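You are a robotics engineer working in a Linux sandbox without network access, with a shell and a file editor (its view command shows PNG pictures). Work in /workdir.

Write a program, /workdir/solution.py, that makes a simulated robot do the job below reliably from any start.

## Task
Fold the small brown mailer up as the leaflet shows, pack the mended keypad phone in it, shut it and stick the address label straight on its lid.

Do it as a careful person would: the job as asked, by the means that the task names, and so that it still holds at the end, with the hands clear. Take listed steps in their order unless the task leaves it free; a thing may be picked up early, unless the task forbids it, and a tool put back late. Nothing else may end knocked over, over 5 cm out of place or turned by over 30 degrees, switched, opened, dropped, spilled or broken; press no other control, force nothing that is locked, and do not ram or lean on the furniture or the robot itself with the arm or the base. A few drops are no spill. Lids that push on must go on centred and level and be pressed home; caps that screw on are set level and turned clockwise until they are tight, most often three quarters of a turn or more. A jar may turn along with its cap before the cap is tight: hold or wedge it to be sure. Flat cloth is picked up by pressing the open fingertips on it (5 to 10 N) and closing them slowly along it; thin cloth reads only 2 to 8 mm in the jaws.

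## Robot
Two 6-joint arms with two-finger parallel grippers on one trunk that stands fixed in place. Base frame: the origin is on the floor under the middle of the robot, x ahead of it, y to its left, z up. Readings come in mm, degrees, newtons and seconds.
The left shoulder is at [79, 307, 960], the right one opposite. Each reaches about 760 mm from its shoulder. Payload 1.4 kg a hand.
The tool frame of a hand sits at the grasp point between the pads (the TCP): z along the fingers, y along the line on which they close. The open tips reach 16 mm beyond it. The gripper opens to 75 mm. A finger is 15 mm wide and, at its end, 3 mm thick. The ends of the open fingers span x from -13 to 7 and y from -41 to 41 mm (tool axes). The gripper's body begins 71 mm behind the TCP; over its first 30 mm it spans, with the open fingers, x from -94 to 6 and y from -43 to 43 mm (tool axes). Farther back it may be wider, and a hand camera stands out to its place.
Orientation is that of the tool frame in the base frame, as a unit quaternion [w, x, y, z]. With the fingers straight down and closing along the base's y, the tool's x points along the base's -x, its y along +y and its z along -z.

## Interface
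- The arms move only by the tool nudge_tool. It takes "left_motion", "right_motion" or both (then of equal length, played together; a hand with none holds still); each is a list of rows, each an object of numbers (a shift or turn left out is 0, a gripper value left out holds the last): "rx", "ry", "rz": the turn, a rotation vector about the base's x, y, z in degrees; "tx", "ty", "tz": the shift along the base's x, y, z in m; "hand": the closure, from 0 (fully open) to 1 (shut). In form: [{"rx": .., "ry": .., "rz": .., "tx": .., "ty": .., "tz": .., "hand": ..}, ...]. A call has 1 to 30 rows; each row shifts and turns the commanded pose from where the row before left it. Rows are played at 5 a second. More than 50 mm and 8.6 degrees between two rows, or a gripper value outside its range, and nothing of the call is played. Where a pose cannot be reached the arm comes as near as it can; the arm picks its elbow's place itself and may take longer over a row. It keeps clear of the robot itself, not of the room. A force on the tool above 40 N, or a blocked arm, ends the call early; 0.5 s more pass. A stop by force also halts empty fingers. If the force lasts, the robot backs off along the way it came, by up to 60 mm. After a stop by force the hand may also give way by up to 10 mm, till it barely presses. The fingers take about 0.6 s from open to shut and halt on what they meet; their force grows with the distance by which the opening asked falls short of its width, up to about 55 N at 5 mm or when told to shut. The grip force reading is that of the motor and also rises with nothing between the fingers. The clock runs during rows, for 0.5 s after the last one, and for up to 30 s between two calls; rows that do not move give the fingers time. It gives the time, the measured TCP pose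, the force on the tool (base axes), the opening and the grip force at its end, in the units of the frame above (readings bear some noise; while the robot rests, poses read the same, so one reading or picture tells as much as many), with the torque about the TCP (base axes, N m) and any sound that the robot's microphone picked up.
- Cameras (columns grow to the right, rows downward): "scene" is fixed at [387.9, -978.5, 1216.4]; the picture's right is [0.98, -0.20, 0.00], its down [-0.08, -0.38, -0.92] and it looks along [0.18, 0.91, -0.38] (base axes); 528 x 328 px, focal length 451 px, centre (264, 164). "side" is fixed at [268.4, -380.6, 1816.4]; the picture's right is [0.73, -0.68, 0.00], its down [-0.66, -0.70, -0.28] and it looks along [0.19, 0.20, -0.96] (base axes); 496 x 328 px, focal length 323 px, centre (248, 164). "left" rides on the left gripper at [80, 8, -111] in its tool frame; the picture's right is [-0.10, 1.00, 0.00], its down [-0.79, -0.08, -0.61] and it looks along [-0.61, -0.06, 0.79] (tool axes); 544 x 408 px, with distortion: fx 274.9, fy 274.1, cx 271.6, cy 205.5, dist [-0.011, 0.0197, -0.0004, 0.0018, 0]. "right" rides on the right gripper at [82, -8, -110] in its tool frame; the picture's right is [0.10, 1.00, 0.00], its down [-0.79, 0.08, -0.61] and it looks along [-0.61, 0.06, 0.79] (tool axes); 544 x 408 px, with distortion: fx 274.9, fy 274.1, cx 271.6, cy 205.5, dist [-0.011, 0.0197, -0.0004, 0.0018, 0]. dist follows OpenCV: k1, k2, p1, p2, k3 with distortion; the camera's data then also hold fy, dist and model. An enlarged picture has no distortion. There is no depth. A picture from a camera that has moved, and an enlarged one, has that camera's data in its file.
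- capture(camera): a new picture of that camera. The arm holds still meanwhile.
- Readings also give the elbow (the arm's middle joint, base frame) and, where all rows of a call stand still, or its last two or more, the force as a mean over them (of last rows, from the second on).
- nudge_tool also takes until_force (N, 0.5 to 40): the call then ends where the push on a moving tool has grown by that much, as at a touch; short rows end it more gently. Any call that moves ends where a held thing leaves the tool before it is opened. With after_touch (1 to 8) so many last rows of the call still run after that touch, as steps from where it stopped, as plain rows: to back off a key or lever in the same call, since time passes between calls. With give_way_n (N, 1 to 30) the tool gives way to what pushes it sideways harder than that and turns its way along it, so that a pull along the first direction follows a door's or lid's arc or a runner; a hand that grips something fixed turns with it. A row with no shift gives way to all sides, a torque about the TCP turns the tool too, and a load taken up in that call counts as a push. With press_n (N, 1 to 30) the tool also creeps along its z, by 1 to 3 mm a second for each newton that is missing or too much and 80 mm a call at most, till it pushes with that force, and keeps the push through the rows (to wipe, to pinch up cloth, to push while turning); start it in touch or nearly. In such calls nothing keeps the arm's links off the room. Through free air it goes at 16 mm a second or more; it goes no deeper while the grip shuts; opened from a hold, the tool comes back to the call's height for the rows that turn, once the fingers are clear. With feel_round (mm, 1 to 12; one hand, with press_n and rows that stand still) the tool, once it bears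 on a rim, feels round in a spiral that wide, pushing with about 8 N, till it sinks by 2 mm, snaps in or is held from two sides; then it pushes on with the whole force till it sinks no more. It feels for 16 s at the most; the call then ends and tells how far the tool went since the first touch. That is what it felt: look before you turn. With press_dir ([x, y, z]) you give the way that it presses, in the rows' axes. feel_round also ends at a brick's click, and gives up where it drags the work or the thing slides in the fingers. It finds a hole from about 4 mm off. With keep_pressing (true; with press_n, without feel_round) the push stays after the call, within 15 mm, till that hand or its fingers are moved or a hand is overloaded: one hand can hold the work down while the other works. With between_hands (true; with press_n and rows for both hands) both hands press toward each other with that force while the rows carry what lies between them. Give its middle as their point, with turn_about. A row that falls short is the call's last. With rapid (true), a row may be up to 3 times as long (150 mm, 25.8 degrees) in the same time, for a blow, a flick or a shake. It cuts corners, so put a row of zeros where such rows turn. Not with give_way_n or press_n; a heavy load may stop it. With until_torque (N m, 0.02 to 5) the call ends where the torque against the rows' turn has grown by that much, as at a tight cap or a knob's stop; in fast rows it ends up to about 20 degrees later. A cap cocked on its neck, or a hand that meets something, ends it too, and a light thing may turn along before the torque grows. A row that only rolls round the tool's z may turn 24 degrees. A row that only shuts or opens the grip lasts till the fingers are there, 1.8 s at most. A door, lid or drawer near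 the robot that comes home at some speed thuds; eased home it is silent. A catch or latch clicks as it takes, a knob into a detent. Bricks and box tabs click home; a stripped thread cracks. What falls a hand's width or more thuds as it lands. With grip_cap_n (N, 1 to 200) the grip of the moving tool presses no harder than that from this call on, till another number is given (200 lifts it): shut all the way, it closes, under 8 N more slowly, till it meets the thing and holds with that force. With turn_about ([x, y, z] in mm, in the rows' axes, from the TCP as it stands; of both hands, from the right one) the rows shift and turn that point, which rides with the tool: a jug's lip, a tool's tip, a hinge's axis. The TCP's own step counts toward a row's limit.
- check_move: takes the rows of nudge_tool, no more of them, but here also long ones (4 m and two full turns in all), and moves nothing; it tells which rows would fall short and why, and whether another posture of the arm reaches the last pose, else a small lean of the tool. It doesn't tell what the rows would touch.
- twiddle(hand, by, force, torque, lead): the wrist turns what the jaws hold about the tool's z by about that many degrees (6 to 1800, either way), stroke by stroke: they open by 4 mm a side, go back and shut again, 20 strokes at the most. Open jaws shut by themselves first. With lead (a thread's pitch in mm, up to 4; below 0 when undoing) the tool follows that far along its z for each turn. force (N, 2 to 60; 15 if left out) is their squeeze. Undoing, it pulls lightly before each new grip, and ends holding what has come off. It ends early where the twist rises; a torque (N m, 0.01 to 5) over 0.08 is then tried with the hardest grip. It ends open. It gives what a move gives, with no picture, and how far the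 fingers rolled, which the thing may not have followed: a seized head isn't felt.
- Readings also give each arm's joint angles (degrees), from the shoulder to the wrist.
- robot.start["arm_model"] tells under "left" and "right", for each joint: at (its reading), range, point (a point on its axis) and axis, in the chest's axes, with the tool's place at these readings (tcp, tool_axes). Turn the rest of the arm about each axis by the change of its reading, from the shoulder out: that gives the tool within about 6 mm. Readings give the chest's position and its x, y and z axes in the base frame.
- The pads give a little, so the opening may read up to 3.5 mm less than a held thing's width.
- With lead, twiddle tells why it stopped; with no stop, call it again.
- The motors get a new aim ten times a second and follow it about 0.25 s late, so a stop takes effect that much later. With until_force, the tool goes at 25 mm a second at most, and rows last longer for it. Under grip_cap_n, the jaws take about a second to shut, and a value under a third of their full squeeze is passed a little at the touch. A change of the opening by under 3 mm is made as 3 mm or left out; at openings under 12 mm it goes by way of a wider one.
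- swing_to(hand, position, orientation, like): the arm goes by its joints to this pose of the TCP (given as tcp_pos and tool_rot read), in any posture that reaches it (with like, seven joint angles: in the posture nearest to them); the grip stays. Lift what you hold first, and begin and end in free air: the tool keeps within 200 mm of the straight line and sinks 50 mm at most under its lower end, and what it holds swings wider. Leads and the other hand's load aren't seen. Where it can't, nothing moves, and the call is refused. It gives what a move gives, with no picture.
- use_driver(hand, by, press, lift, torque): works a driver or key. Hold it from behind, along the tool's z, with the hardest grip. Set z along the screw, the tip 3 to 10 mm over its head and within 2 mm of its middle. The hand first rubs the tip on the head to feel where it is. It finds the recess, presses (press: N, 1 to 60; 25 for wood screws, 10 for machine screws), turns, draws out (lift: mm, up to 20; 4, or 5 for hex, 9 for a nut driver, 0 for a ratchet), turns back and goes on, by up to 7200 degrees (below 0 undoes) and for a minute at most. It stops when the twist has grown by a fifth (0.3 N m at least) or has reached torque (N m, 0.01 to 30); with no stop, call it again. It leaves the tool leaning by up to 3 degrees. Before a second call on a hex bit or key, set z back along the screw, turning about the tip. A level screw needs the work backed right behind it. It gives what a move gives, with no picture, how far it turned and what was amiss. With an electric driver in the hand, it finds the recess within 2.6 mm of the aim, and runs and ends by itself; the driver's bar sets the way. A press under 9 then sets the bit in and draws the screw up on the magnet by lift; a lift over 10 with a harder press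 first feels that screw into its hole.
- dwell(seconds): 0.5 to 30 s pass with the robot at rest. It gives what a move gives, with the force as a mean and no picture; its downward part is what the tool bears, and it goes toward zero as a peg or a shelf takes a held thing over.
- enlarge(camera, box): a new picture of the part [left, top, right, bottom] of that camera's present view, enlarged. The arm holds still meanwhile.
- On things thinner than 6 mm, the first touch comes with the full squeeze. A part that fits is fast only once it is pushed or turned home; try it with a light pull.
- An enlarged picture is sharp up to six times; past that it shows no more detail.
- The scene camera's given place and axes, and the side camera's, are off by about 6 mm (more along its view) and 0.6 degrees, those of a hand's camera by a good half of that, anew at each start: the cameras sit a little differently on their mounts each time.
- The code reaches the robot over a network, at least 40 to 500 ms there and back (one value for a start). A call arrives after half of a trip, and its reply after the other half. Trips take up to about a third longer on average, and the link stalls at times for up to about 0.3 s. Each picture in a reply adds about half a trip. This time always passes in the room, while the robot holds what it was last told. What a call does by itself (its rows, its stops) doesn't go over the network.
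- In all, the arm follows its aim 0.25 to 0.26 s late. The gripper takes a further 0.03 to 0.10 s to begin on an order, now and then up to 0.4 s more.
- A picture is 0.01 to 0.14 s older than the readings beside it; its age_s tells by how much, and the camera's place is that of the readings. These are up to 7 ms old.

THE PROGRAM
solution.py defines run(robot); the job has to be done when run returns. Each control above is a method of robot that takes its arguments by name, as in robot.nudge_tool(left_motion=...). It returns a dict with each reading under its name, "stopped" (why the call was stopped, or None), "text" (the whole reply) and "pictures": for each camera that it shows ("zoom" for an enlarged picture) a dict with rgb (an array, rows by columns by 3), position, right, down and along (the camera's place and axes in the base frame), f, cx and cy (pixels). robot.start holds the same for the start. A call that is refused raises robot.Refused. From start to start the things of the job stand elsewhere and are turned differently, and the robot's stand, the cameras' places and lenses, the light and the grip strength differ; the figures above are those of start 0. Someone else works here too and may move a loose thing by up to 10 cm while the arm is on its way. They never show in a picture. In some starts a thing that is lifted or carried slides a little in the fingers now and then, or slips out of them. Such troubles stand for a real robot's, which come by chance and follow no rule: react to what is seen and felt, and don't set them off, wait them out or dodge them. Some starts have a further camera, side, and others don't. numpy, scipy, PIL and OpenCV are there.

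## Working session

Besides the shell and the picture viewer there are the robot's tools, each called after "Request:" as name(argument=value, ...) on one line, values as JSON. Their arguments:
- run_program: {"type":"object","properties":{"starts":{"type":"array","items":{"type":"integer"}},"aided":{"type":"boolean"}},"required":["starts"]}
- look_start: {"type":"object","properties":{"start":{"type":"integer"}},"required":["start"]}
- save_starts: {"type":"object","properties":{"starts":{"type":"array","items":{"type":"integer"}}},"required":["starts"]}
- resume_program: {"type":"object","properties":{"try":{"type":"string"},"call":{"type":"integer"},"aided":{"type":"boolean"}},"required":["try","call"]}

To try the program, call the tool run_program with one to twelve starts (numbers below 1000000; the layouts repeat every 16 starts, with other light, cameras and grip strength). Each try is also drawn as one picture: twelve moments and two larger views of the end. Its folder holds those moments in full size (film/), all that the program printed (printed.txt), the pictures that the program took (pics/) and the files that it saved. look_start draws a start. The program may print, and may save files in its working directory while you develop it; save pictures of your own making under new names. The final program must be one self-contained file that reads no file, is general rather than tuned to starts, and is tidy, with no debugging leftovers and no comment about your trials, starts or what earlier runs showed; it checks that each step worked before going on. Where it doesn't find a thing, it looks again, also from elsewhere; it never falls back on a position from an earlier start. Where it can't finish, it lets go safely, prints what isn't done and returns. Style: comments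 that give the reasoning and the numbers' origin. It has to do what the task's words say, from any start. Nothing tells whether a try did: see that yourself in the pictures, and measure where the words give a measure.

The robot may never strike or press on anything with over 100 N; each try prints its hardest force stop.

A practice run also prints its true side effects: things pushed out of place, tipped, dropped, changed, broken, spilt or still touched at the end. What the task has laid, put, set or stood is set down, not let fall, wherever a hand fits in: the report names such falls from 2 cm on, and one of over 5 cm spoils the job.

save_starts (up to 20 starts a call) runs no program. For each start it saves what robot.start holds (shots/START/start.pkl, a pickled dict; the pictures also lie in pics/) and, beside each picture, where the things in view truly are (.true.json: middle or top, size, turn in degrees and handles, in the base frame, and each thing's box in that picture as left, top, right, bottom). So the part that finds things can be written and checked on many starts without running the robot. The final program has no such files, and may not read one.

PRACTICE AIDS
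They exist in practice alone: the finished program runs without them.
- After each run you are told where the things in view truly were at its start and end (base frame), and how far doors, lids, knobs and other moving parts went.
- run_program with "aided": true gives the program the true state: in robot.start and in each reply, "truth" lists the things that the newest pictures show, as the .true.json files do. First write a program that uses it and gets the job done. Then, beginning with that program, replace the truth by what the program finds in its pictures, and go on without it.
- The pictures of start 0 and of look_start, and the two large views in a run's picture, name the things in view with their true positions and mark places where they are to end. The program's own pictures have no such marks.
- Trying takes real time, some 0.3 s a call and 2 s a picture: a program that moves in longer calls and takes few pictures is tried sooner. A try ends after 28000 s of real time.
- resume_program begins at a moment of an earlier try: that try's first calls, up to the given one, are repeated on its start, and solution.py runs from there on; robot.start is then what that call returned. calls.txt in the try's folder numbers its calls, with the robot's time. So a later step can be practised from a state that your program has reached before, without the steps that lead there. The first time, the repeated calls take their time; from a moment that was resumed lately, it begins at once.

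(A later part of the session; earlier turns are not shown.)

```bash
cd /workdir; cat src/80_folding.py
```

```text
# ---------------------------------------------------------------------------------------------------- folding up
KEEPS = 0.58  # a crease that is bent and held for some seconds keeps this share of the angle


class Folder(Pusher):
    """The leaflet's steps up to the open box.

    Each step is a generator: up to its `yield` it only plans, so it can be tried out for other places of the mailer.
    It leaves in self.angles what it expects the next look to find.
    """

    def pinch(self, name):
        """Turns up the edge of a flat panel, which no finger gets under.

        One finger stands on the card behind the crease. The other closes on the edge, and lifts it as the hand tilts.
        """
        if name == "front":
            arm, edge, inward, bent = self.arms[1], (35, -102, 0), EY, self.angles[name]
        else:
            arm = self.arms[-1 if name[0] == "L" else 1]
            edge, inward, bent = (194 * arm.side, 0, 0), -arm.side * EX, self.flap(arm.side)
        E = pose(np.stack([np.cross(inward, EZ), inward, EZ], 1), edge)  # y leads from the edge into the card
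        flip, length, tilt = np.sign(E[:3, 0] @ (arm.side, -1, 0)), 48, 29

        def inner(opening):
            return TIP - EY * flip * opening / 2

        def hand(lean, tilt, y, z, opening):
            return E @ place(turned("XY", -tilt, lean) @ axes(-EZ, flip * EX), (0, y, z), inner(opening))

        y = length * (1 - cos(bent)) + OPEN - 4
        lean, = self.best(arm, lambda x: np.stack([hand(x[:, 0], *key, OPEN) for key in (
            (-2.5, y, 0), (tilt, y - 12, 0), (tilt / 2, y - 12, 50))], 1), [0], [30], OPEN, touch=PANELS, pull=8)[1]
        yield
        self.travel(arm, self.M @ hand(lean, -2.5, y, 50, OPEN), OPEN, cap=200, rest=0)
        self.via(arm, [self.M @ hand(lean, -2.5, y, 8, OPEN)], step=12, free=True)
        self.work(arm, [hand(lean, -2.5, y, z, OPEN) for z in (4, 0)], None, -6 * EZ, inner(20))
        self.work(arm, [hand(lean, -2.5, y, 0, OPEN)] * 3, 0, -8 * EZ, inner(27), cap=6)
        dev_log("  closed", arm.width, apply(inv(E), self.tip(arm, inner(arm.width))), verbose=True)  #DEV
        if arm.width > 45:  # else the finger has missed the edge
            outer = apply(inv(E), self.tip(arm, inner(-arm.width)))[1]
            arc = np.arange(bent, 100)  # where the edge can go
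            arc_y, arc_z = outer + length * (cos(bent) - cos(arc)), length * sin(arc) - CARD / 2
            path, openings = [], []
            for share in np.r_[0, np.linspace(0, 1, 8)]:
                # The edge stays where it is on the outer pad, while the inner finger slides 10 mm toward the crease.
                t, y = -2.5 + (tilt + 2.5) * share, outer + arm.width - 10 * share
                k = np.abs((arc_y - y) * sin(t) + arc_z * cos(t) - length * sin(bent) - CARD / 2).argmin()
                openings.append((y - arc_y[k]) * cos(t) + arc_z[k] * sin(t) - 3)
                path.append(hand(lean, t, y, 0, openings[-1] + 3))
            self.work(arm, path, openings, [-22 * EZ] + [4 * inward - 22 * EZ] * 8, [inner(54)] + [inner(68)] * 8, cap=22)
            dev_log("  tilted", arm.width, openings[-1], verbose=True)  #DEV
            dev_peek(self, "pinched")  #DEV
            self.rig.dwell(2)
            self.angles[name] += 10
        else:
            tilt = -2.5
        y = apply(inv(E), self.tip(arm, inner(arm.width)))[1]
        self.work(arm, [hand(lean, tilt, y, 2, arm.width), hand(lean, tilt, y, 8, OPEN)], [arm.width, OPEN], rest=0)
        self.via(arm, [self.M @ hand(lean, tilt / 2, y, 50, OPEN)], step=20, rest=0)

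    def flap(self, side):
        return sum(self.angles[LETTER[side] + name] for name in ("out", "top", "in"))

    def lift_front(self):
        """Slides a finger's pad under the pinched-up front wall like a ramp, and bends it up a first time."""
        arm, bent, top = self.arms[1], self.angles["front"], 85
        tilt = np.interp(bent, (15, 70), (36, 10))
        overlap = min((self.spot("front", 22, -102, 0, {})[2] - 3) / cos(tilt), 12)

        def key(u, x):
            share, creases = np.clip((u - bent) / (100 - bent), 0, 1), {"front": u}
            slant, d, opening = tilt * (1 - share), np.interp(u, (30, 70), (overlap, 12)), np.interp(u, (40, 95), (OPEN, 36))
            p = (self.spot("front", 22, -102, 0, creases) - d * vector(0, -sin(slant), cos(slant)) if u < 90 - slant
                 else self.spot("front", 22, d - 102, 0, creases))
            point, turn = TIP + EY * opening / 2, hand_turn(1, x[..., :3] * (1 - share) + x[..., 3:] * share)
            return Touch(place(turn, p, point), vector(0, sin(u), cos(u)), creases, opening, point)

        gap = 0.6 * overlap + 8
        plan = Plan(self, arm, key, [(bent, 0, 0, -gap, 35), (bent, 0, 0, -gap, 0)], np.linspace(bent, top, 6),
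                    [(40, 0, 0, -12), (40, 0, 0, -12, 40)], [20, tilt, 90, 40, 5, 90], [10, 0, 0, 10, 5, 0], ["front"])
        hold = self.plan_hold(self.arms[-1], [12, 20, 24, 80, 0], [25, 15, 18, 60, 0], plan.space, plan.states)
        yield
        self.approach(plan, cap=200)
        self.hold(hold)
        self.enter(plan, step=8)
        self.via(arm, [self.M @ shift(plan.at(bent).pose, 2 * EY)], step=4)
        self.follow(plan, bent, top, 14, 0.05)
        self.leave(plan, 70, 55)
        self.unhold(hold.arm)
        self.angles["front"] = 41

    def sweeping(self, arm, name, x, y, first, last, off=3, way=1):
        """The key of a sweep: the shut fingertips push a panel round at (x, y), or back if `way` is -1.

        The hand turns from one hand_turn to another between the angles first and last.
        """
        def key(u, numbers):
            creases, share = {name: way * u}, np.clip((u - first) / (last - first), 0, 1)
            if name in ("front", "back") and u > 135:  # its ears then bear on the side flaps
                creases.update({letter + name[0] + "ear": 3 * (135 - u) for letter in "LR"})
            turn = hand_turn(arm.side, numbers[..., :3] * (1 - share) + numbers[..., 3:] * share)
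            p = self.spot(name, x, y, off if way > 0 else -CARD - off, creases)
            return Touch(place(turn, p), way * frames(self.state(**creases))[name][:3, 2], creases)

        return key

    def plan_back(self, entry, stages, leave, before=None):
        """The left fingers reach in behind the lid from the side, just above the back wall."""
        arm = self.arms[-1]
        return Plan(self, arm, self.sweeping(arm, "back", -68, 109, 36, 110), [(entry, 0, -85), (entry,)], stages, leave,
                    [62, -5, 0, 55, 0, 0], [14, 20, 25, 20, 25, 30], ["back", "lid", "Lbear", "Lwing"], before=before)

    def prop_back(self):
        """Breaks the back crease. Pressing the raised front wall down rocks the mailer, and lets a finger under it."""
        front, holder = self.angles["front"], self.arms[1]
        plan = self.plan_back(36, (36, 50, 70, 85), [(36,), (36, 0, -85)], {"tilt": front - 13, "front": front - 13, "back": -3})
        press = self.plan_hold(holder, [25, -84, 15, 45, 0], [0, 0, 14, 45, 30], plan.space, [{}], 0)
        hold = self.plan_hold(holder, [-26, 16, 32, 68, 0], [20, 6, 15, 40, 0], plan.space, plan.states[5:9], 30)
        yield
        press = self.M @ press.pose
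        high = shift(press, EZ * (30 * np.tan(front * RAD) + 22))
        self.approach(plan)
        self.travel(holder, high, 0, cap=20, rest=0)
        self.via(holder, [shift(press, 2 * EZ)], step=6, force=-3 * EZ, rest=0)
        self.via(holder, [shift(press, EZ)], force=-12 * EZ)
        dev_peek(self, "rocked")  #DEV
        self.enter(plan, step=14, force=1.5 * EZ, free=False)
        self.via(holder, [high], step=5)
        dev_peek(self, "propped")  #DEV
        self.angles.update(back=36, front=min(front, 32))
        self.hold(hold._replace(force=20), high=15)
        dev_peek(self, "held")  #DEV
        self.follow(plan, 36, 70, 17, 0, 3, tolerance=6)
        self.leave(plan, 55)
        self.unhold(holder)
        self.angles["back"] = 42

    def sweep(self, plan, hold, first, last, stride, slope, most, back):
        self.approach(plan)
        self.hold(hold)
        self.enter(plan)
        self.follow(plan, first, last, stride, slope, most=most, tolerance=3)
        self.rig.dwell(7)
        self.leave(plan, *back)
        self.unhold(hold.arm)

    def raise_back(self):
        """Folds the back wall over as far as the lid leaves room for the holding hand. It springs back to 70 degrees."""
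        bent, top = min(self.angles["back"], 85) - 5, 122
        plan = self.plan_back(bent, np.linspace(bent, top, 7), [(63, 13), (63, 37, -82, 0, 45)])
        hold = self.plan_hold(self.arms[1], [-38, -24, 38, 40, 45], [15, 6, 12, 30, 45], plan.space, plan.states, 0)
        yield
        self.sweep(plan, hold._replace(force=18), bent, top, 16, 0.04, 16, (107, 92, 77))
        self.angles["back"] = KEEPS * top

    def raise_front(self):
        """Folds the front wall over until its ears meet the side flaps."""
        arm, bent, top = self.arms[1], min(self.angles["front"], 85), 141
        plan = Plan(self, arm, self.sweeping(arm, "front", 58, -92, bent, 110), [(bent, 2, 10, -32, 35), (bent, 2, 0, -24, -2), (bent, 2)],
                    np.linspace(bent, top, 8), [(80, 11), (80, 11, 20, -10, 45)], [44, 30, 15, 44, 5, 15],
                    [16, 20, 40, 16, 20, 40], ["front", "Rfear", "Lfear"])
        hold = self.plan_hold(self.arms[-1], [-12, 20, 36, 75, 0], [20, 8, 14, 50, 0], plan.space, plan.states, 36)
        yield
        self.sweep(plan, hold, bent, top, 15, 0.045, 8, (120, 100))
        self.angles["front"] = 82

    def fold_ear(self, side, wall):
        """Sweeps an ear round to nearly flat on its wall; it springs back to square."""
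        arm, name, top = self.arms[side], LETTER[side] + wall[0] + "ear", 144
        bent = min(self.angles[name], 90)
        y, away, like, span = {
            "back": (69, (40 * side, 0, 30), [52, 10, 30, 40, 25, 55], [10, 20, 50, 20, 20, 50]),
            "front": (-69, (0, 0, 45), [45, 22, 85, 40, -3, 20], [8, 8, 20, 15, 8, 25])}[wall]
        plan = Plan(self, arm, self.sweeping(arm, name, 128 * side, y, bent, top, 5), [(bent, 11, *away), (bent, 11)],
                    np.linspace(bent, top, 8), [(80, 9), (80, 9, 15 * side, 0, 42)], like, span, [name])
        hold = self.plan_hold(self.arms[-side], [15, 0, 20, 80, 0], [25, 10, 20, 40, 0], plan.space)
        yield
        self.sweep(plan, hold, bent - 8, top, 38, 0.008, 5, (120, 100))
        self.angles[name] = KEEPS * top

    def lift_side(self, side):
        """Scoops up a side flap's edge, clamps it and lifts it, which bends the outer wall's crease a first time."""
        arm, (outer, top, inner) = self.arms[side], (LETTER[side] + name for name in ("out", "top", "in"))
        bent = self.flap(side)
        d = min((self.spot(inner, 194.3 * side, -6, 0, {})[2] + 1) / cos(38), 14)
        # The outer and the inner wall's crease, the hand's lean, the opening, and how far the pad reaches past the edge.
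        table = [(0, bent, 38, 60, d), (4, (bent + 46) / 2, 38, 55, d), (6, 46, 38, 45, d + 2), (6, 46, 38, 24, 24),
                 (6, 46, 38, CARD, 24), (30, 40, 20, CARD, 24), (55, 32, 3, CARD, 24), (78, 22, -10, CARD, 24)]

        def key(u, x):
            a, b, lean, opening, overlap = between(table, u)
            creases, point = {outer: a, top: 0, inner: b}, TIP - (0, side * opening / 2, overlap)
            p = self.spot(inner, 194.3 * side, -6, 0, creases)
            hinge = self.spot(*((inner, 148 * side) if u < 3 else (outer, 93 * side)), -6, -CARD / 2, creases)
            return Touch(place(turned("YX", side * lean, x[..., 0]) @ UPRIGHT, p, point), unit(np.cross(p - hinge, side * EY)),
                         creases, opening * (opening > CARD), point)

        plan = Plan(self, arm, key, [(0, 0, 22 * side, 0, 35), (0, 0, 16 * side)], range(8), [(5.4, 0, 8 * side, 0, 44)],
                    [5], [20], [outer, top, inner])
        hold = self.plan_floor(self.arms[-side], plan.space)
        yield
        self.approach(plan, cap=200)
        self.hold(hold)
        self.enter(plan, step=10)
        self.through(arm, [plan.at(0)], step=5)
        self.follow(plan, 0, 2, 1, 0.8, most=5, tolerance=3)
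        self.through(arm, [plan.at(3)], step=8, force=self.M[:3, :3] @ plan.at(3).push * 1.5, rest=0)
        self.through(arm, [plan.at(4)], step=3, rest=4, cap=30)
        dev_log("  clamp", arm.width, verbose=True)  #DEV
        self.follow(plan, 4, 7, 0.75, 0.3, 3, most=9, tolerance=3)
        self.rig.dwell(3)
        self.through(arm, [plan.at(6), plan.at(5.4)], step=8, rest=0)
        self.stay(arm, 2, 45, rest=0)
        self.via(arm, [shift(arm.goal, -45 * arm.goal[:3, 2])], step=14, rest=0)
        self.unhold(hold.arm)
        self.angles.update({outer: 42, inner: 23})

    def plan_floor(self, arm, other):
        """A place for both fingertips between the upright walls."""
        return self.plan_hold(arm, [20, -4, 25, 60, 0], [25, 10, 25, 60, 0], other, opening=30)

    def plan_ear_press(self, arm, other):
        """The sloping sides of two open fingers on both ears of a side. Closing, they drag front and back wall upright."""
        ears, point = [LETTER[arm.side] + name for name in ("fear", "bear")], np.array([-26, 0, -8.4])

        def key(u, x):
            creases = {wall: self.angles[wall] + (91 - self.angles[wall]) * u for wall in ("front", "back")}
            p, q = (self.spot(ear, 127 * arm.side, y, -CARD / 2, creases) for ear, y in zip(ears, (-91.4, 91.4)))
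            turn = rot(EX, np.arctan2((q - p)[2], (q - p)[1]) / RAD) @ hand_turn(arm.side, x)
            return Touch(place(turn, (p + q) / 2, point), -EZ, creases, min(np.hypot(*(q - p)[1:]) - 4, OPEN), point)

        return Plan(self, arm, key, [(0, 45), (0, 10)], (0, 0.5, 1), [], [42, 0, -90], [10, 3, 15], ears, other)

    def press_ears(self, plan):
        """The ears' edges slope, so a hand that ends up off their middle brings only one wall upright, and tries again."""
        arm, aside = plan.arm, 0
        touches = [plan.at(u) for u in (0, 0, 0, 0, 0, 0.2, 0.4, 0.6, 0.8, 1, 1)]  # friction needs the load first
        poses, openings, point = np.array([t.pose for t in touches]), [t.opening for t in touches], touches[0].point
        self.approach(plan)
        self.enter(plan, step=10)
        for last in (False, False, True):
            self.work(arm, shift(poses, EY * (aside + D.bias)), openings, -EZ * np.minimum(14, 3 * np.arange(len(poses)))[:, None], point)
            astray = (self.tip(arm, point) - apply(poses[-1], point))[1]
            dev_log("  press lag", self.tip(arm, point) - apply(poses[-1], point), arm.width - openings[-1], verbose=True)  #DEV
            dev_peek(self, "pressed")  #DEV
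            if abs(astray - D.bias) < 2.5 or last:
                return
            aside -= 0.8 * (astray - D.bias)
            self.via(arm, [shift(arm.goal, 20 * EZ), self.M @ shift(poses[0], EY * aside + 25 * EZ)], opening=[openings[-1], openings[0]], rest=0)
            self.via(arm, [self.M @ shift(poses[0], EY * aside + 10 * EZ)], free=True)

    def plan_rail(self, arm, other):
        """A place for both fingertips on the top of a latched side wall."""
        point, walls = np.array([-3, 0, 15.0]), [LETTER[arm.side] + name for name in ("out", "top", "in", "fear", "bear")]

        def make(x):
            return place(hand_turn(arm.side, vector(x[:, 0], 0, -90)), vector(90 * arm.side, x[:, 1], 48.5), point)[:, None]

        return Hold(arm, self.best(arm, make, [38, -12], [8, 8], 56, None, walls + ["front"], other)[0][0], 56, 12, point)

    def roll_side(self, side):
        """Rolls wall top and inner wall over the ears with one finger, while the other backs the outer wall."""
        arm, holder = self.arms[side], self.arms[-side]
        names = [LETTER[side] + name for name in ("out", "top", "in", "fear", "bear")]
        a, b, c = (self.angles[name] for name in names[:3])
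        # The three creases, the pushing finger's distance from the inner wall's crease and off its face, the hand's lean,
        # and the opening or, from 90 on, where the other finger is along X.
        if b + c < 85:
            rise = [(a, b, c, 18, 14, 42, 44), (a, b, c, 18, 2, 42, 44), (78, b + 8, c + 6, 15, 2, 44, 50),
                    (95, max(b + 8, 16), max(c + 6, 42), 14, 1, 44, 52), (97, max(b + 8, 42), max(c + 6, 48), 15, 1, 42, 48)]
        else:  # sprung back from an earlier roll: pushed down now, the inner wall would jam on the ears
            rise = [(u, b, c, 18, off, 42, 96 + 28 * cos(u) / sin(u) + gap)
                    for u, off, gap in ((a, 24, 12), (a, 11, 4), (a / 2 + 45, 11, 0), (88, 11, 0), (90, 7, 0))]
        table = np.array(rise + [(90, 55, 55, 17, 1, 45, 98), (88, 66, 70, 17, 0, 46, 96.5), (89, 72, 85, 20, 0, 26, 95.5),
                                 (90, 70, 104, 24, 0, 0, 94.5)])

        def contact(row):
            return self.spot(names[2], side * (148 + row[3]), -4, row[4], dict(zip(names, row[:3])))

        table[:, 6] = [row[6] if row[6] < 90 else (row[6] - side * contact(row)[0]) / cos(row[5]) for row in table]

        def key(u, x):
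            row, early = between(table, u), np.interp(u, (1, 4), (1, 0))
            turn = turned("YXZ", side * row[5], x[..., 0] * early + x[..., 2] * (1 - early), side * x[..., 1] * early)
            point = TIP + EY * side * row[6] / 2
            return Touch(place(turn @ UPRIGHT, contact(row), point), -EZ, dict(zip(names, row[:3]), front=92, back=92), row[6], point)

        plan = Plan(self, arm, key, [(0, 20, 15 * side), (0,)], range(1, 9), [], [10, 0, 24], [20, 20, 8], names)
        # The first side has nothing to keep front and back wall square, and ears that stand high block its top.
        hold = self.plan_rail(holder, plan.space) if self.latched(-side) else self.plan_ear_press(holder, plan.space)
        yield
        self.approach(plan)
        if self.latched(-side):
            self.hold(hold)
        else:
            self.press_ears(hold)
        dev_peek(self, "held")  #DEV
        self.enter(plan, step=10)
        self.guide(plan, (0, 1, 1.5, 2, 3, 3.5, 4, 5, 5.5, 6), -0.5 * side * EX, 8, 5, EX)
        self.angles.update(plan.at(6).creases)
        touches = [plan.at(u) for u in np.linspace(6, 8, 9)[1:]]
        self.work(arm, [t.pose for t in touches], [max(t.opening, 14) for t in touches], -4 * EZ)
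        dev_peek(self, "upright")  #DEV
        self.angles.update((LATCHED if self.latch(arm) else SPRUNG)[side])
        self.unhold(holder)

    def latch(self, arm):
        """Squeezes the double wall, then rolls the hand inward, so that the wall top comes down and the tabs click.

        Tells whether they did.
        """
        (x, y, _), force, tilt = self.tip(arm), 3, 30
        T = place(rot(EX, tilt) @ UPRIGHT, (x, y, 20))  # tipped to the front, which keeps the hand off the lid
        for rows in (4, 1, 1, 1, 1):
            self.work(arm, [T] * rows, 0, -force * EZ, cap=7)
            high = self.tip(arm)[2] - 20
            if high < 4:
                break
            force += min(3, 0.3 * high)
        self.go(arm, [arm.pose()] * 4, 0, -8 * EZ, cap=50)
        dev_log("  squeezed", arm.width, self.tip(arm), verbose=True)  #DEV
        dev_peek(self, "squeezed")  #DEV
        start, depth, axis = arm.pose(), (46.5 - self.tip(arm)[2]) / cos(tilt), self.M[:3, :3] @ EY * -arm.side
        pivot = apply(start, TIP - (0, arm.side * 4.5, depth))  # the top of the 9 mm thick wall, on the outer pad

        def rolled(angle):
            opening = 9 * cos(angle) + (depth + 9 * sin(angle)) * np.tan(angle * RAD)
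            return place(rot(axis, angle) @ start[:3, :3], pivot, TIP - (0, arm.side * opening / 2, depth))

        torque, angle = 600, 0
        for aim in range(6, 27 if not D.spoil else 7, 4):
            self.go(arm, [rolled((angle + aim) / 2), rolled(aim)], 0, load(-16 * EZ, TIP, axis * torque), cap=45)
            angle = aim
            dev_log("  roll", aim, round(diff(arm.pose(), start)[3:] @ axis / RAD, 1), int(torque), arm.width, self.tip(arm), verbose=True)  #DEV
            if aim > 20: dev_peek(self, "rolled")  #DEV
            clicked = "click" in self.rig.heard
            if clicked:
                break
            torque = np.clip(torque + 150 * (aim - diff(arm.pose(), start)[3:] @ axis / RAD), 600, 2400)
        self.go(arm, [rolled(angle)] * 4, 0, [load(-16 * f * EZ, TIP, axis * torque * f) for f in (0.75, 0.5, 0.25, 0)], cap=8)
        wide, high = (45, 55) if clicked else (OPEN, 95)  # a wall that springs open again must not hang on the fingers
        self.via(arm, [rolled(angle / 2), start], opening=[arm.width + 10, wide], rest=0)
        self.via(arm, [shift(arm.goal, high * EZ)], step=14, rest=0)
        return clicked

    def latched(self, side):
        return latched(self.angles, side)
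```

```bash
cd /workdir; cat src/75_pushing.py src/90_job.py src/20_card.py
```

```text
# ---------------------------------------------------------------------------------------------------- pushing card
# How a hand meets the card, in the mailer's frame: the tool's pose, the way it pushes, the creases that have
# changed, the opening, and the point of the tool that touches.
Touch = namedtuple("Touch", "pose push creases opening point", defaults=(0.0, TIP))
Hold = namedtuple("Hold", "arm pose opening force point", defaults=(16, TIP))  # 16 N bear the side load of any fold


class Plan:
    """A hand's way through one fold.

    key(u, x) gives the Touch at the stage u. The numbers x set the hand's posture and are chosen for room. The ways
    in and out are rows of stage, stand-off against the push and a further shift; `wide` is the opening on them.
    """

    def __init__(self, room, arm, key, entry, stages, leave, like, span, touch, other=(), wide=None, before=None):
        self.arm, self.key, self.wide = arm, key, wide
        self.entry, self.leave = (self.dense(rows) for rows in (entry, leave))
        rows = self.entry + [(u,) for u in stages] + self.leave
        touches = [self.on_way(row, np.array(like, float)) for row in rows]
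        openings, self.states = [t.opening for t in touches], [room.state(**t.creases) for t in touches]
        if before:
            self.states[:len(self.entry)] = [room.state(**before)] * len(self.entry)
        path, self.x = room.best(arm, lambda x: np.stack([self.on_way(row, x).pose for row in rows], 1), like, span,
                                 openings, self.states, touch, other)
        self.space = swept(arm, room.M @ path, openings)

    @staticmethod
    def dense(rows):
        rows = [np.pad(np.array(row, float), (0, 5 - len(row))) for row in rows]
        return [r for a, b in zip(rows, rows[1:]) for r in np.linspace(a, b, int(np.abs(b - a).max() / 25) + 2)[:-1]] + rows[-1:]

    def on_way(self, row, x=None):
        touch = self.key(row[0], self.x if x is None else x)
        if len(row) == 1:
            return touch
        return touch._replace(pose=shift(touch.pose, row[2:] - touch.push * row[1]), opening=self.wide or touch.opening)

    def at(self, u):
        return self.key(u, self.x)


class Pusher(Surveyor):
    """Contact moves. The arms are too soft to go where they are told against card, so the load is fed forward."""

    def work(self, arm, path, opening=None, force=(0, 0, 0), point=TIP, **options):
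        """A move with poses and forces in the mailer's frame."""
        forces, points = np.broadcast_arrays(np.atleast_2d(force), np.atleast_2d(point))
        loads = [load(self.M[:3, :3] @ f, p) for f, p in zip(forces, points)]
        self.go(arm, list(self.M @ np.asarray(path)), opening, loads, **options)

    def through(self, arm, touches, step=12, **options):
        self.via(arm, [self.M @ t.pose for t in touches], step, opening=[t.opening for t in touches], **options)

    def exact(self, arm, point=TIP, tolerance=2):
        """Makes up for the joints that friction has stopped short."""
        for _ in range(2):
            if np.linalg.norm(apply(arm.goal, point) - apply(arm.pose(), point)) > tolerance:
                short = arm.goal_q - SLACK * arm.heading - arm.q
                arm.offset += 0.9 * short * (short * arm.heading > 0)
                self.stay(arm, 1, rest=0)

    def approach(self, plan, cap=20):
        first = plan.on_way(plan.entry[0])
        self.travel(plan.arm, self.M @ first.pose, first.opening, cap=cap, rest=0)

    def enter(self, plan, **options):
        self.through(plan.arm, [plan.on_way(row) for row in plan.entry[1:]], **{"free": True, **options})

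    def leave(self, plan, *stages):
        """Lets the card spring back through these stages, and draws the hand out."""
        self.through(plan.arm, [plan.at(u) for u in stages] + [plan.on_way(row) for row in plan.leave], rest=0)

    def plan_hold(self, arm, like, span, other, states=None, opening=40):
        """A place for the fingertips on the card that lies on the bench: X to the hand's side, Y, and its hand_tilt.

        Apart, the two fingertips also keep the mailer from turning.
        """
        def make(x):
            return place(hand_tilt(arm.side, *x[:, 2:].T), vector(x[:, 0] * arm.side, x[:, 1], 0))[:, None]

        return Hold(arm, self.best(arm, make, like, span, opening, states, other=other)[0][0], opening)

    def hold(self, hold, high=0):
        """Presses the mailer on the bench."""
        arm, T, opening, force, point = hold._replace(pose=self.M @ hold.pose)
        self.travel(arm, shift(T, EZ * (52 + high) - T[:3, 2] * 12), opening, cap=20, rest=0)
        self.via(arm, [shift(T, EZ * (10 + high))], step=15, rest=0, free=True)
        for share in (1, 0.8, 0.6):  # friction in the joints can pass for the 40 N that stop the robot
            path = line(arm.goal, shift(T, EZ), 5)
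            ramp = np.clip(np.arange(len(path) + 3) + 2 - len(path), 0, 4) / 4
            try:
                return self.go(arm, path + path[-1:] * 3, force=[load(-EZ * force * share * f, point) for f in ramp], rest=0)
            except Stopped:
                continue
        raise Failed(f"the {arm.name} hand cannot hold the mailer down")

    def unhold(self, arm):
        self.via(arm, [shift(arm.goal, EZ * 10), shift(arm.goal, EZ * 50 - arm.goal[:3, 2] * 15)], step=15, rest=0)

    def follow(self, plan, first, last, stride, slope, force=0.5, most=18, tolerance=2.5, push=None):
        """Folds from stage to stage, and sets the push by how far the finger lags. slope: N per degree to expect."""
        arm, stages = plan.arm, np.linspace(first - stride, last + stride, 80)
        track = np.array([apply(t.pose, t.point) for t in map(plan.at, stages)])
        u, reached, stalls = first, first, 0
        seen = []  #DEV
        while stalls < 5:
            before, was = u, force
            if u - reached < 0.7 * stride:
                u = min(last, u + stride)
                force = min(most, force + slope * (u - before))
            stalls, rows = 0 if u > before else stalls + 1, max(3, int((u - before) / 9) + 2)
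            touches = [plan.at(v) for v in np.linspace(before, u, rows)[1:]]
            ways = np.array([t.push if push is None else push for t in touches])
            self.work(arm, [t.pose for t in touches], [t.opening for t in touches],
                      ways * np.linspace(was, force, rows)[1:, None], [t.point for t in touches], rest=0)
            touch, way = touches[-1], ways[-1]
            tip = self.tip(arm, touch.point)
            reached, lag = stages[np.linalg.norm(track - tip, axis=1).argmin()], (apply(touch.pose, touch.point) - tip) @ way
            seen.append("%.3g>%.3g(%.1fN e%.0f p%.0f)" % (u, reached, force, lag, np.linalg.norm(apply(touch.pose, touch.point) - tip - lag * way)))  #DEV
            if u == last and lag < tolerance:
                break
            way = self.M[:3, :3] @ way
            stiffness = min(1 / (way @ arm.compliance(touch.point) @ way), 0.6)
            force = float(np.clip(force + np.clip(lag, -8, 8) * (stiffness + 0.08), 0, most))
        dev_log("  follow", *seen, verbose=True)  #DEV
        dev_peek(self, "followed")  #DEV
        return force

    def guide(self, plan, stages, force, most, tolerance, across):
        """Keeps a finger on its track in the upright plane that holds the axis `across`, whatever the card does."""
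        arm, R, plane, force = plan.arm, self.M[:3, :3], across + EZ, np.array(force, float)
        seen = []  #DEV
        for before, u in zip(stages, stages[1:]):
            for start in (before, u, u):
                touches = [plan.at(v) for v in ((start + u) / 2, u)]
                point = touches[-1].point
                self.work(arm, [t.pose for t in touches], [t.opening for t in touches], force, point, rest=0)
                error = (apply(touches[-1].pose, point) - self.tip(arm, point)) * plane
                seen.append("%.1f:F%.0f,%.0f e%.0f,%.0f w%.0f" % (u, force @ across, force[2], error @ across, error[2], arm.width - touches[-1].opening))  #DEV
                more = np.linalg.solve(R.T @ arm.compliance(point) @ R + 0.5 * np.eye(3), error)
                force = force + 0.55 * unit(more) * min(np.linalg.norm(more), 2.5)
                force = unit(force) * min(np.linalg.norm(force), most)
                if np.linalg.norm(error) < (1 if u == stages[-1] else 2) * tolerance:
                    break
        dev_log("  guide", " | ".join(seen), verbose=True)  #DEV
        dev_peek(self, "guided")  #DEV
        return force


# ---------------------------------------------------------------------------------------------------- the job
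ESSENTIAL = ("prop_back", "lift_side", "roll_side", "pack", "shut_lid", "press_lid")  # what follows makes no sense without these


class Job(Stager):
    def __init__(self, robot):
        super().__init__(robot)
        self.tries, self.slides = Counter(), Counter()
        self.packed, self.label_offset = False, None

    def to_do(self):
        """The steps that the mailer still needs, in order: method, arguments and most tries."""
        a = self.angles
        if not (self.latched(-1) or self.latched(1)):
            if a["back"] < 22:
                for name in ("Lin", "Rin", "front"):
                    if a[name] < (20 if name == "front" else 17):
                        yield "pinch", (name,), 7
                if a["front"] < 30:
                    yield "lift_front", (), 4
                yield "prop_back", (), 4
            ears = [a[letter + ear] for letter in "LR" for ear in ("fear", "bear")]
            if max(ears) < 45:
                if a["back"] < 62:
                    yield "raise_back", (), 3
                if a["front"] < 72:
                    yield "raise_front", (), 3
        for side in (1, -1):
            for wall in ("back", "front"):
                if a[LETTER[side] + wall[0] + "ear"] < 70 and not self.latched(side):
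                    yield "fold_ear", (side, wall), 3
        for side in (-1, 1):
            if not self.latched(side):
                if a[LETTER[side] + "wing"] > 14:
                    yield "flatten_wing", (side,), 3
                if self.flap(side) < 16:
                    yield "pinch", (LETTER[side] + "in",), 10
                if a[LETTER[side] + "out"] < 25:
                    yield "lift_side", (side,), 4
                yield "roll_side", (side,), 5
        if not self.packed:
            yield "pack", (), 4
        if not lid_down(a):
            for side in (1, -1):
                if a[LETTER[side] + "wing"] < 78:  # it would land on the side wall
                    yield "fold_wing", (side,), 2 if a[LETTER[side] + "wing"] > 70 else 4
            if a["tuck"] < 42:
                yield "fold_tuck", (), 3
            yield "shut_lid", (), 5
        elif not self.shut():
            yield "press_lid", (), 6
        if self.label_offset is None:
            yield "stick_label", (), 4

    def advance(self):
        """Does one thing toward the first step that is open. False if none is left that may be tried."""
        for name, arguments, most in self.to_do():
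            if self.tries[name, arguments] < most:
                break
            if name in ESSENTIAL:
                return False
        else:
            return False

        def step():
            return getattr(self, name)(*arguments)

        dev_log(">>", name, *arguments)  #DEV
        goal = self.station(step) if self.slides[name, arguments] < 6 else None
        if not self.packed and self.tries["carry_phone"] < 5:
            spot = self.phone_place([xy_yaw(self.M)] if goal is None else self.way(goal, ["phone"])[0])
            if spot is not None:
                dev_log("  move phone", xy_yaw(spot))  #DEV
                self.tries["carry_phone"] += 1
                list(self.carry_phone(spot))
                return True
        if goal is not None:
            self.slides[name, arguments] += 1
            way, leeway = self.way(goal)
            dev_log("  way", round(leeway))  #DEV
            if leeway > -5 and np.linalg.norm((way[-1] - way[0]) * (1, 1, 3)) > 15:
                self.slide(way)
                return True
        self.tries[name, arguments] += 1
        list(step())
        return True

    def withdraw(self):
        """After a step that went wrong: no more load, fingers open, hands up."""
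        for arm in self.arms.values():
            if arm.pose()[2, 3] < TABLE + 215:
                try:
                    self.go(arm, [arm.pose()] * 2, min(OPEN, arm.width + 20), rest=0)
                    self.via(arm, [shift(arm.goal, 35 * EZ - 30 * arm.goal[:3, 2])], step=12, rest=0)
                except Failed:
                    continue

    def take_stock(self, everything):
        """Looks at the mailer and at what is in it and on it; after a mishap, for the other things as well."""
        views = self.look()
        if not self.packed:
            seen = find_phone(views)
            dev_log("  phone seen", None if seen is None else xy_yaw(inv(self.phone) @ seen), verbose=True)  #DEV
            if everything or (seen is not None and np.linalg.norm(seen[:2, 3] - self.phone[:2, 3]) > 25):
                self.note_phone(self.search(find_phone, "phone"))
                dev_log("  phone found", xy_yaw(self.phone))  #DEV
            corners = apply(inv(self.M) @ self.phone, lifted(rectangle(*PHONE[:2])))
            self.packed = self.latched(-1) and self.latched(1) and (np.abs(corners[:, :2]) < (88, 55)).all()
            if self.packed:
                self.blocks = self.all_but("phone")
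        if self.tries["stick_label", ()] and self.label_offset is None:
            self.label_offset = self.label_on_lid(views)
            if self.label_offset is None:
                self.note_label(self.search(find_label, "label"))
        self.park()

    def finish(self):
        """A whole job takes some 35 rounds."""
        mishap = False
        for _ in range(120):
            try:
                self.take_stock(mishap)
                dev_checkpoint(self)  #DEV
                mishap = False
                if not self.advance():
                    return
            except Lost:
                raise
            except Failed as failure:
                dev_log("  FAILED", failure)  #DEV
                self.withdraw()
                mishap = True

    def report(self):
        undone = {"the mailer is not folded up": not (self.latched(-1) and self.latched(1)),
                  "the phone is not packed": not self.packed, "the lid is not shut": not self.shut(),
                  "the label is not on the lid": self.label_offset is None,
                  "the label is askew": self.label_offset is not None and abs(self.label_offset[2]) > 8}
        print("Not done: " + ", ".join(text for text in undone if undone[text]) if any(undone.values()) else "Done.")


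def run(robot):
    job = Job(robot)
    try:
        job.survey()
        job.finish()
    except (Failed, robot.Refused) as failure:
        print(f"Giving up: {failure}")
        job.withdraw()
    job.report()


# ---------------------------------------------------------------------------------------------------- the mailer
# The cut of the blank, measured in pictures taken from straight above: its right half, from the thumb notch in the
# front wall round to the middle of the tuck flap.
BLANK = mirrored([
    (0, -91.1), (5.6, -92.6), (9.6, -96.6), (11.1, -102), (90.8, -102), (90.8, -100), (114, -98.4), (140, -84.4),
    (140, -60.5), (137, -57.3), (137, -55.1), (142, -55.1), (142, -51.6), (194.3, -48.5), (194.3, -38),
    (196.4, -36.5), (196.4, -20.5), (194.3, -19), (194.3, 19), (196.4, 20.5), (196.4, 36.5), (194.3, 38),
    (194.3, 48.5), (142, 51.6), (142, 55.1), (137, 55.1), (137, 57.3), (140, 60.5), (140, 84.4), (114, 98.4),
    (90.8, 100), (90.8, 101.5), (83, 101.5), (83, 105.5), (89, 106.8), (100, 113.9), (109.6, 126.3), (116.4, 139.3),
    (121, 149.3), (121, 186.5), (82.4, 200.2), (82.4, 206.3), (77.5, 206.3), (77.5, 228.5), (75.2, 235.8),
    (70.8, 242), (64.6, 246.2), (57.5, 248.4), (0, 248.4)])
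BLANK_SHAPE = Outline(BLANK)
LETTER = {1: "R", -1: "L"}


class Panel:
    """A stiff part of the blank. It hangs on its parent by a crease through `hinge`, and lies toward `outward`."""

    def __init__(self, parent, hinge, outward, points):
        self.parent, self.outline = parent, Outline(points)
        self.hinge = np.array([*hinge, -CARD / 2])
        self.axis = np.array([outward[1], -outward[0], 0.0])


def cut_panels():
    """Parents come before their children. A crease reads 0 when flat and 90 when folded up."""
    panels = {
        "base": Panel(None, (0, 0), (0, 1), rectangle(186, 108)),
        "front": Panel("base", (0, -54), (0, -1), mirrored([(0, -91), (8, -94), (11, -102), (90.8, -102), (90.8, -54)])),
        "back": Panel("base", (0, 54), (0, 1), mirrored([(90.8, 54), (90.8, 101.7)])),
        "lid": Panel("back", (0, 102), (0, 1), mirrored([(82.4, 102), (82.4, 206.5)])),
        "tuck": Panel("lid", (0, 207), (0, 1), mirrored(
            [(77.5, 207), (77.5, 228.5), (75.2, 235.8), (70.8, 242), (64.6, 246.2), (57.5, 248.4)]))}
    ear = [(90, 57.3), (137, 57.3), (140, 60.5), (140, 84.4), (114, 98.4), (90, 100)]
    # On either side: front and back ear, outer wall, wall top, inner wall with its two tabs, and the lid's wing.
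    halves = {
        "fear": ("front", 90, [(x, -y) for x, y in ear[::-1]]),
        "bear": ("back", 90, ear),
        "out": ("base", 93, [(93, -55.1), (141, -55.1), (141, 55.1), (93, 55.1)]),
        "top": ("out", 141, [(141, -51.6), (148, -51.3), (148, 51.3), (141, 51.6)]),
        "in": ("top", 148, [(148, -51.3), (194.3, -48.5), (194.3, -38), (196.4, -36.5), (196.4, -20.5), (194.3, -19),
                            (194.3, 19), (196.4, 20.5), (196.4, 36.5), (194.3, 38), (194.3, 48.5), (148, 51.3)]),
        "wing": ("lid", 82, [(82, 105.5), (89, 106.8), (100, 113.9), (109.6, 126.3), (116.4, 139.3), (121, 149.3),
                             (121, 186.5), (82, 200.2)])}
    for side, letter in LETTER.items():
        for name, (parent, x, points) in halves.items():
            panels[letter + name] = Panel(letter + parent if parent in halves else parent, (side * x, 0), (side, 0),
                                          [(side * a, b) for a, b in points[::side]])
    return panels


PANELS = cut_panels()
CREASES = list(PANELS)[1:]


def side_creases(side, *angles):
    """Names the angles of a side's outer wall, wall top, inner wall and two ears."""
    return {LETTER[side] + name: angle for name, angle in zip(("out", "top", "in", "fear", "bear"), angles)}


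LATCHED = {side: {**side_creases(side, 90, 80, 99, 88, 88), "front": 89, "back": 89} for side in LETTER}
SPRUNG = {side: side_creases(side, 60, 35, 75) for side in LETTER}  # rolled over, but the tabs have not caught


def latched(angles, side):
    outer, top, inner = (angles[LETTER[side] + name] for name in ("out", "top", "in"))
    return outer > 82 and top + inner > 165


def frames(angles):
    """For each panel, the pose that takes a point of the flat blank to the mailer's frame.

    The angle "tilt" rocks the whole mailer about the front crease.
    """
    out = {"base": about((0, -54, -CARD), EX, angles.get("tilt", 0))}
    for name in CREASES:
        panel = PANELS[name]
        out[name] = out[panel.parent] @ about(panel.hinge, panel.axis, angles.get(name, 0))
    return out
```

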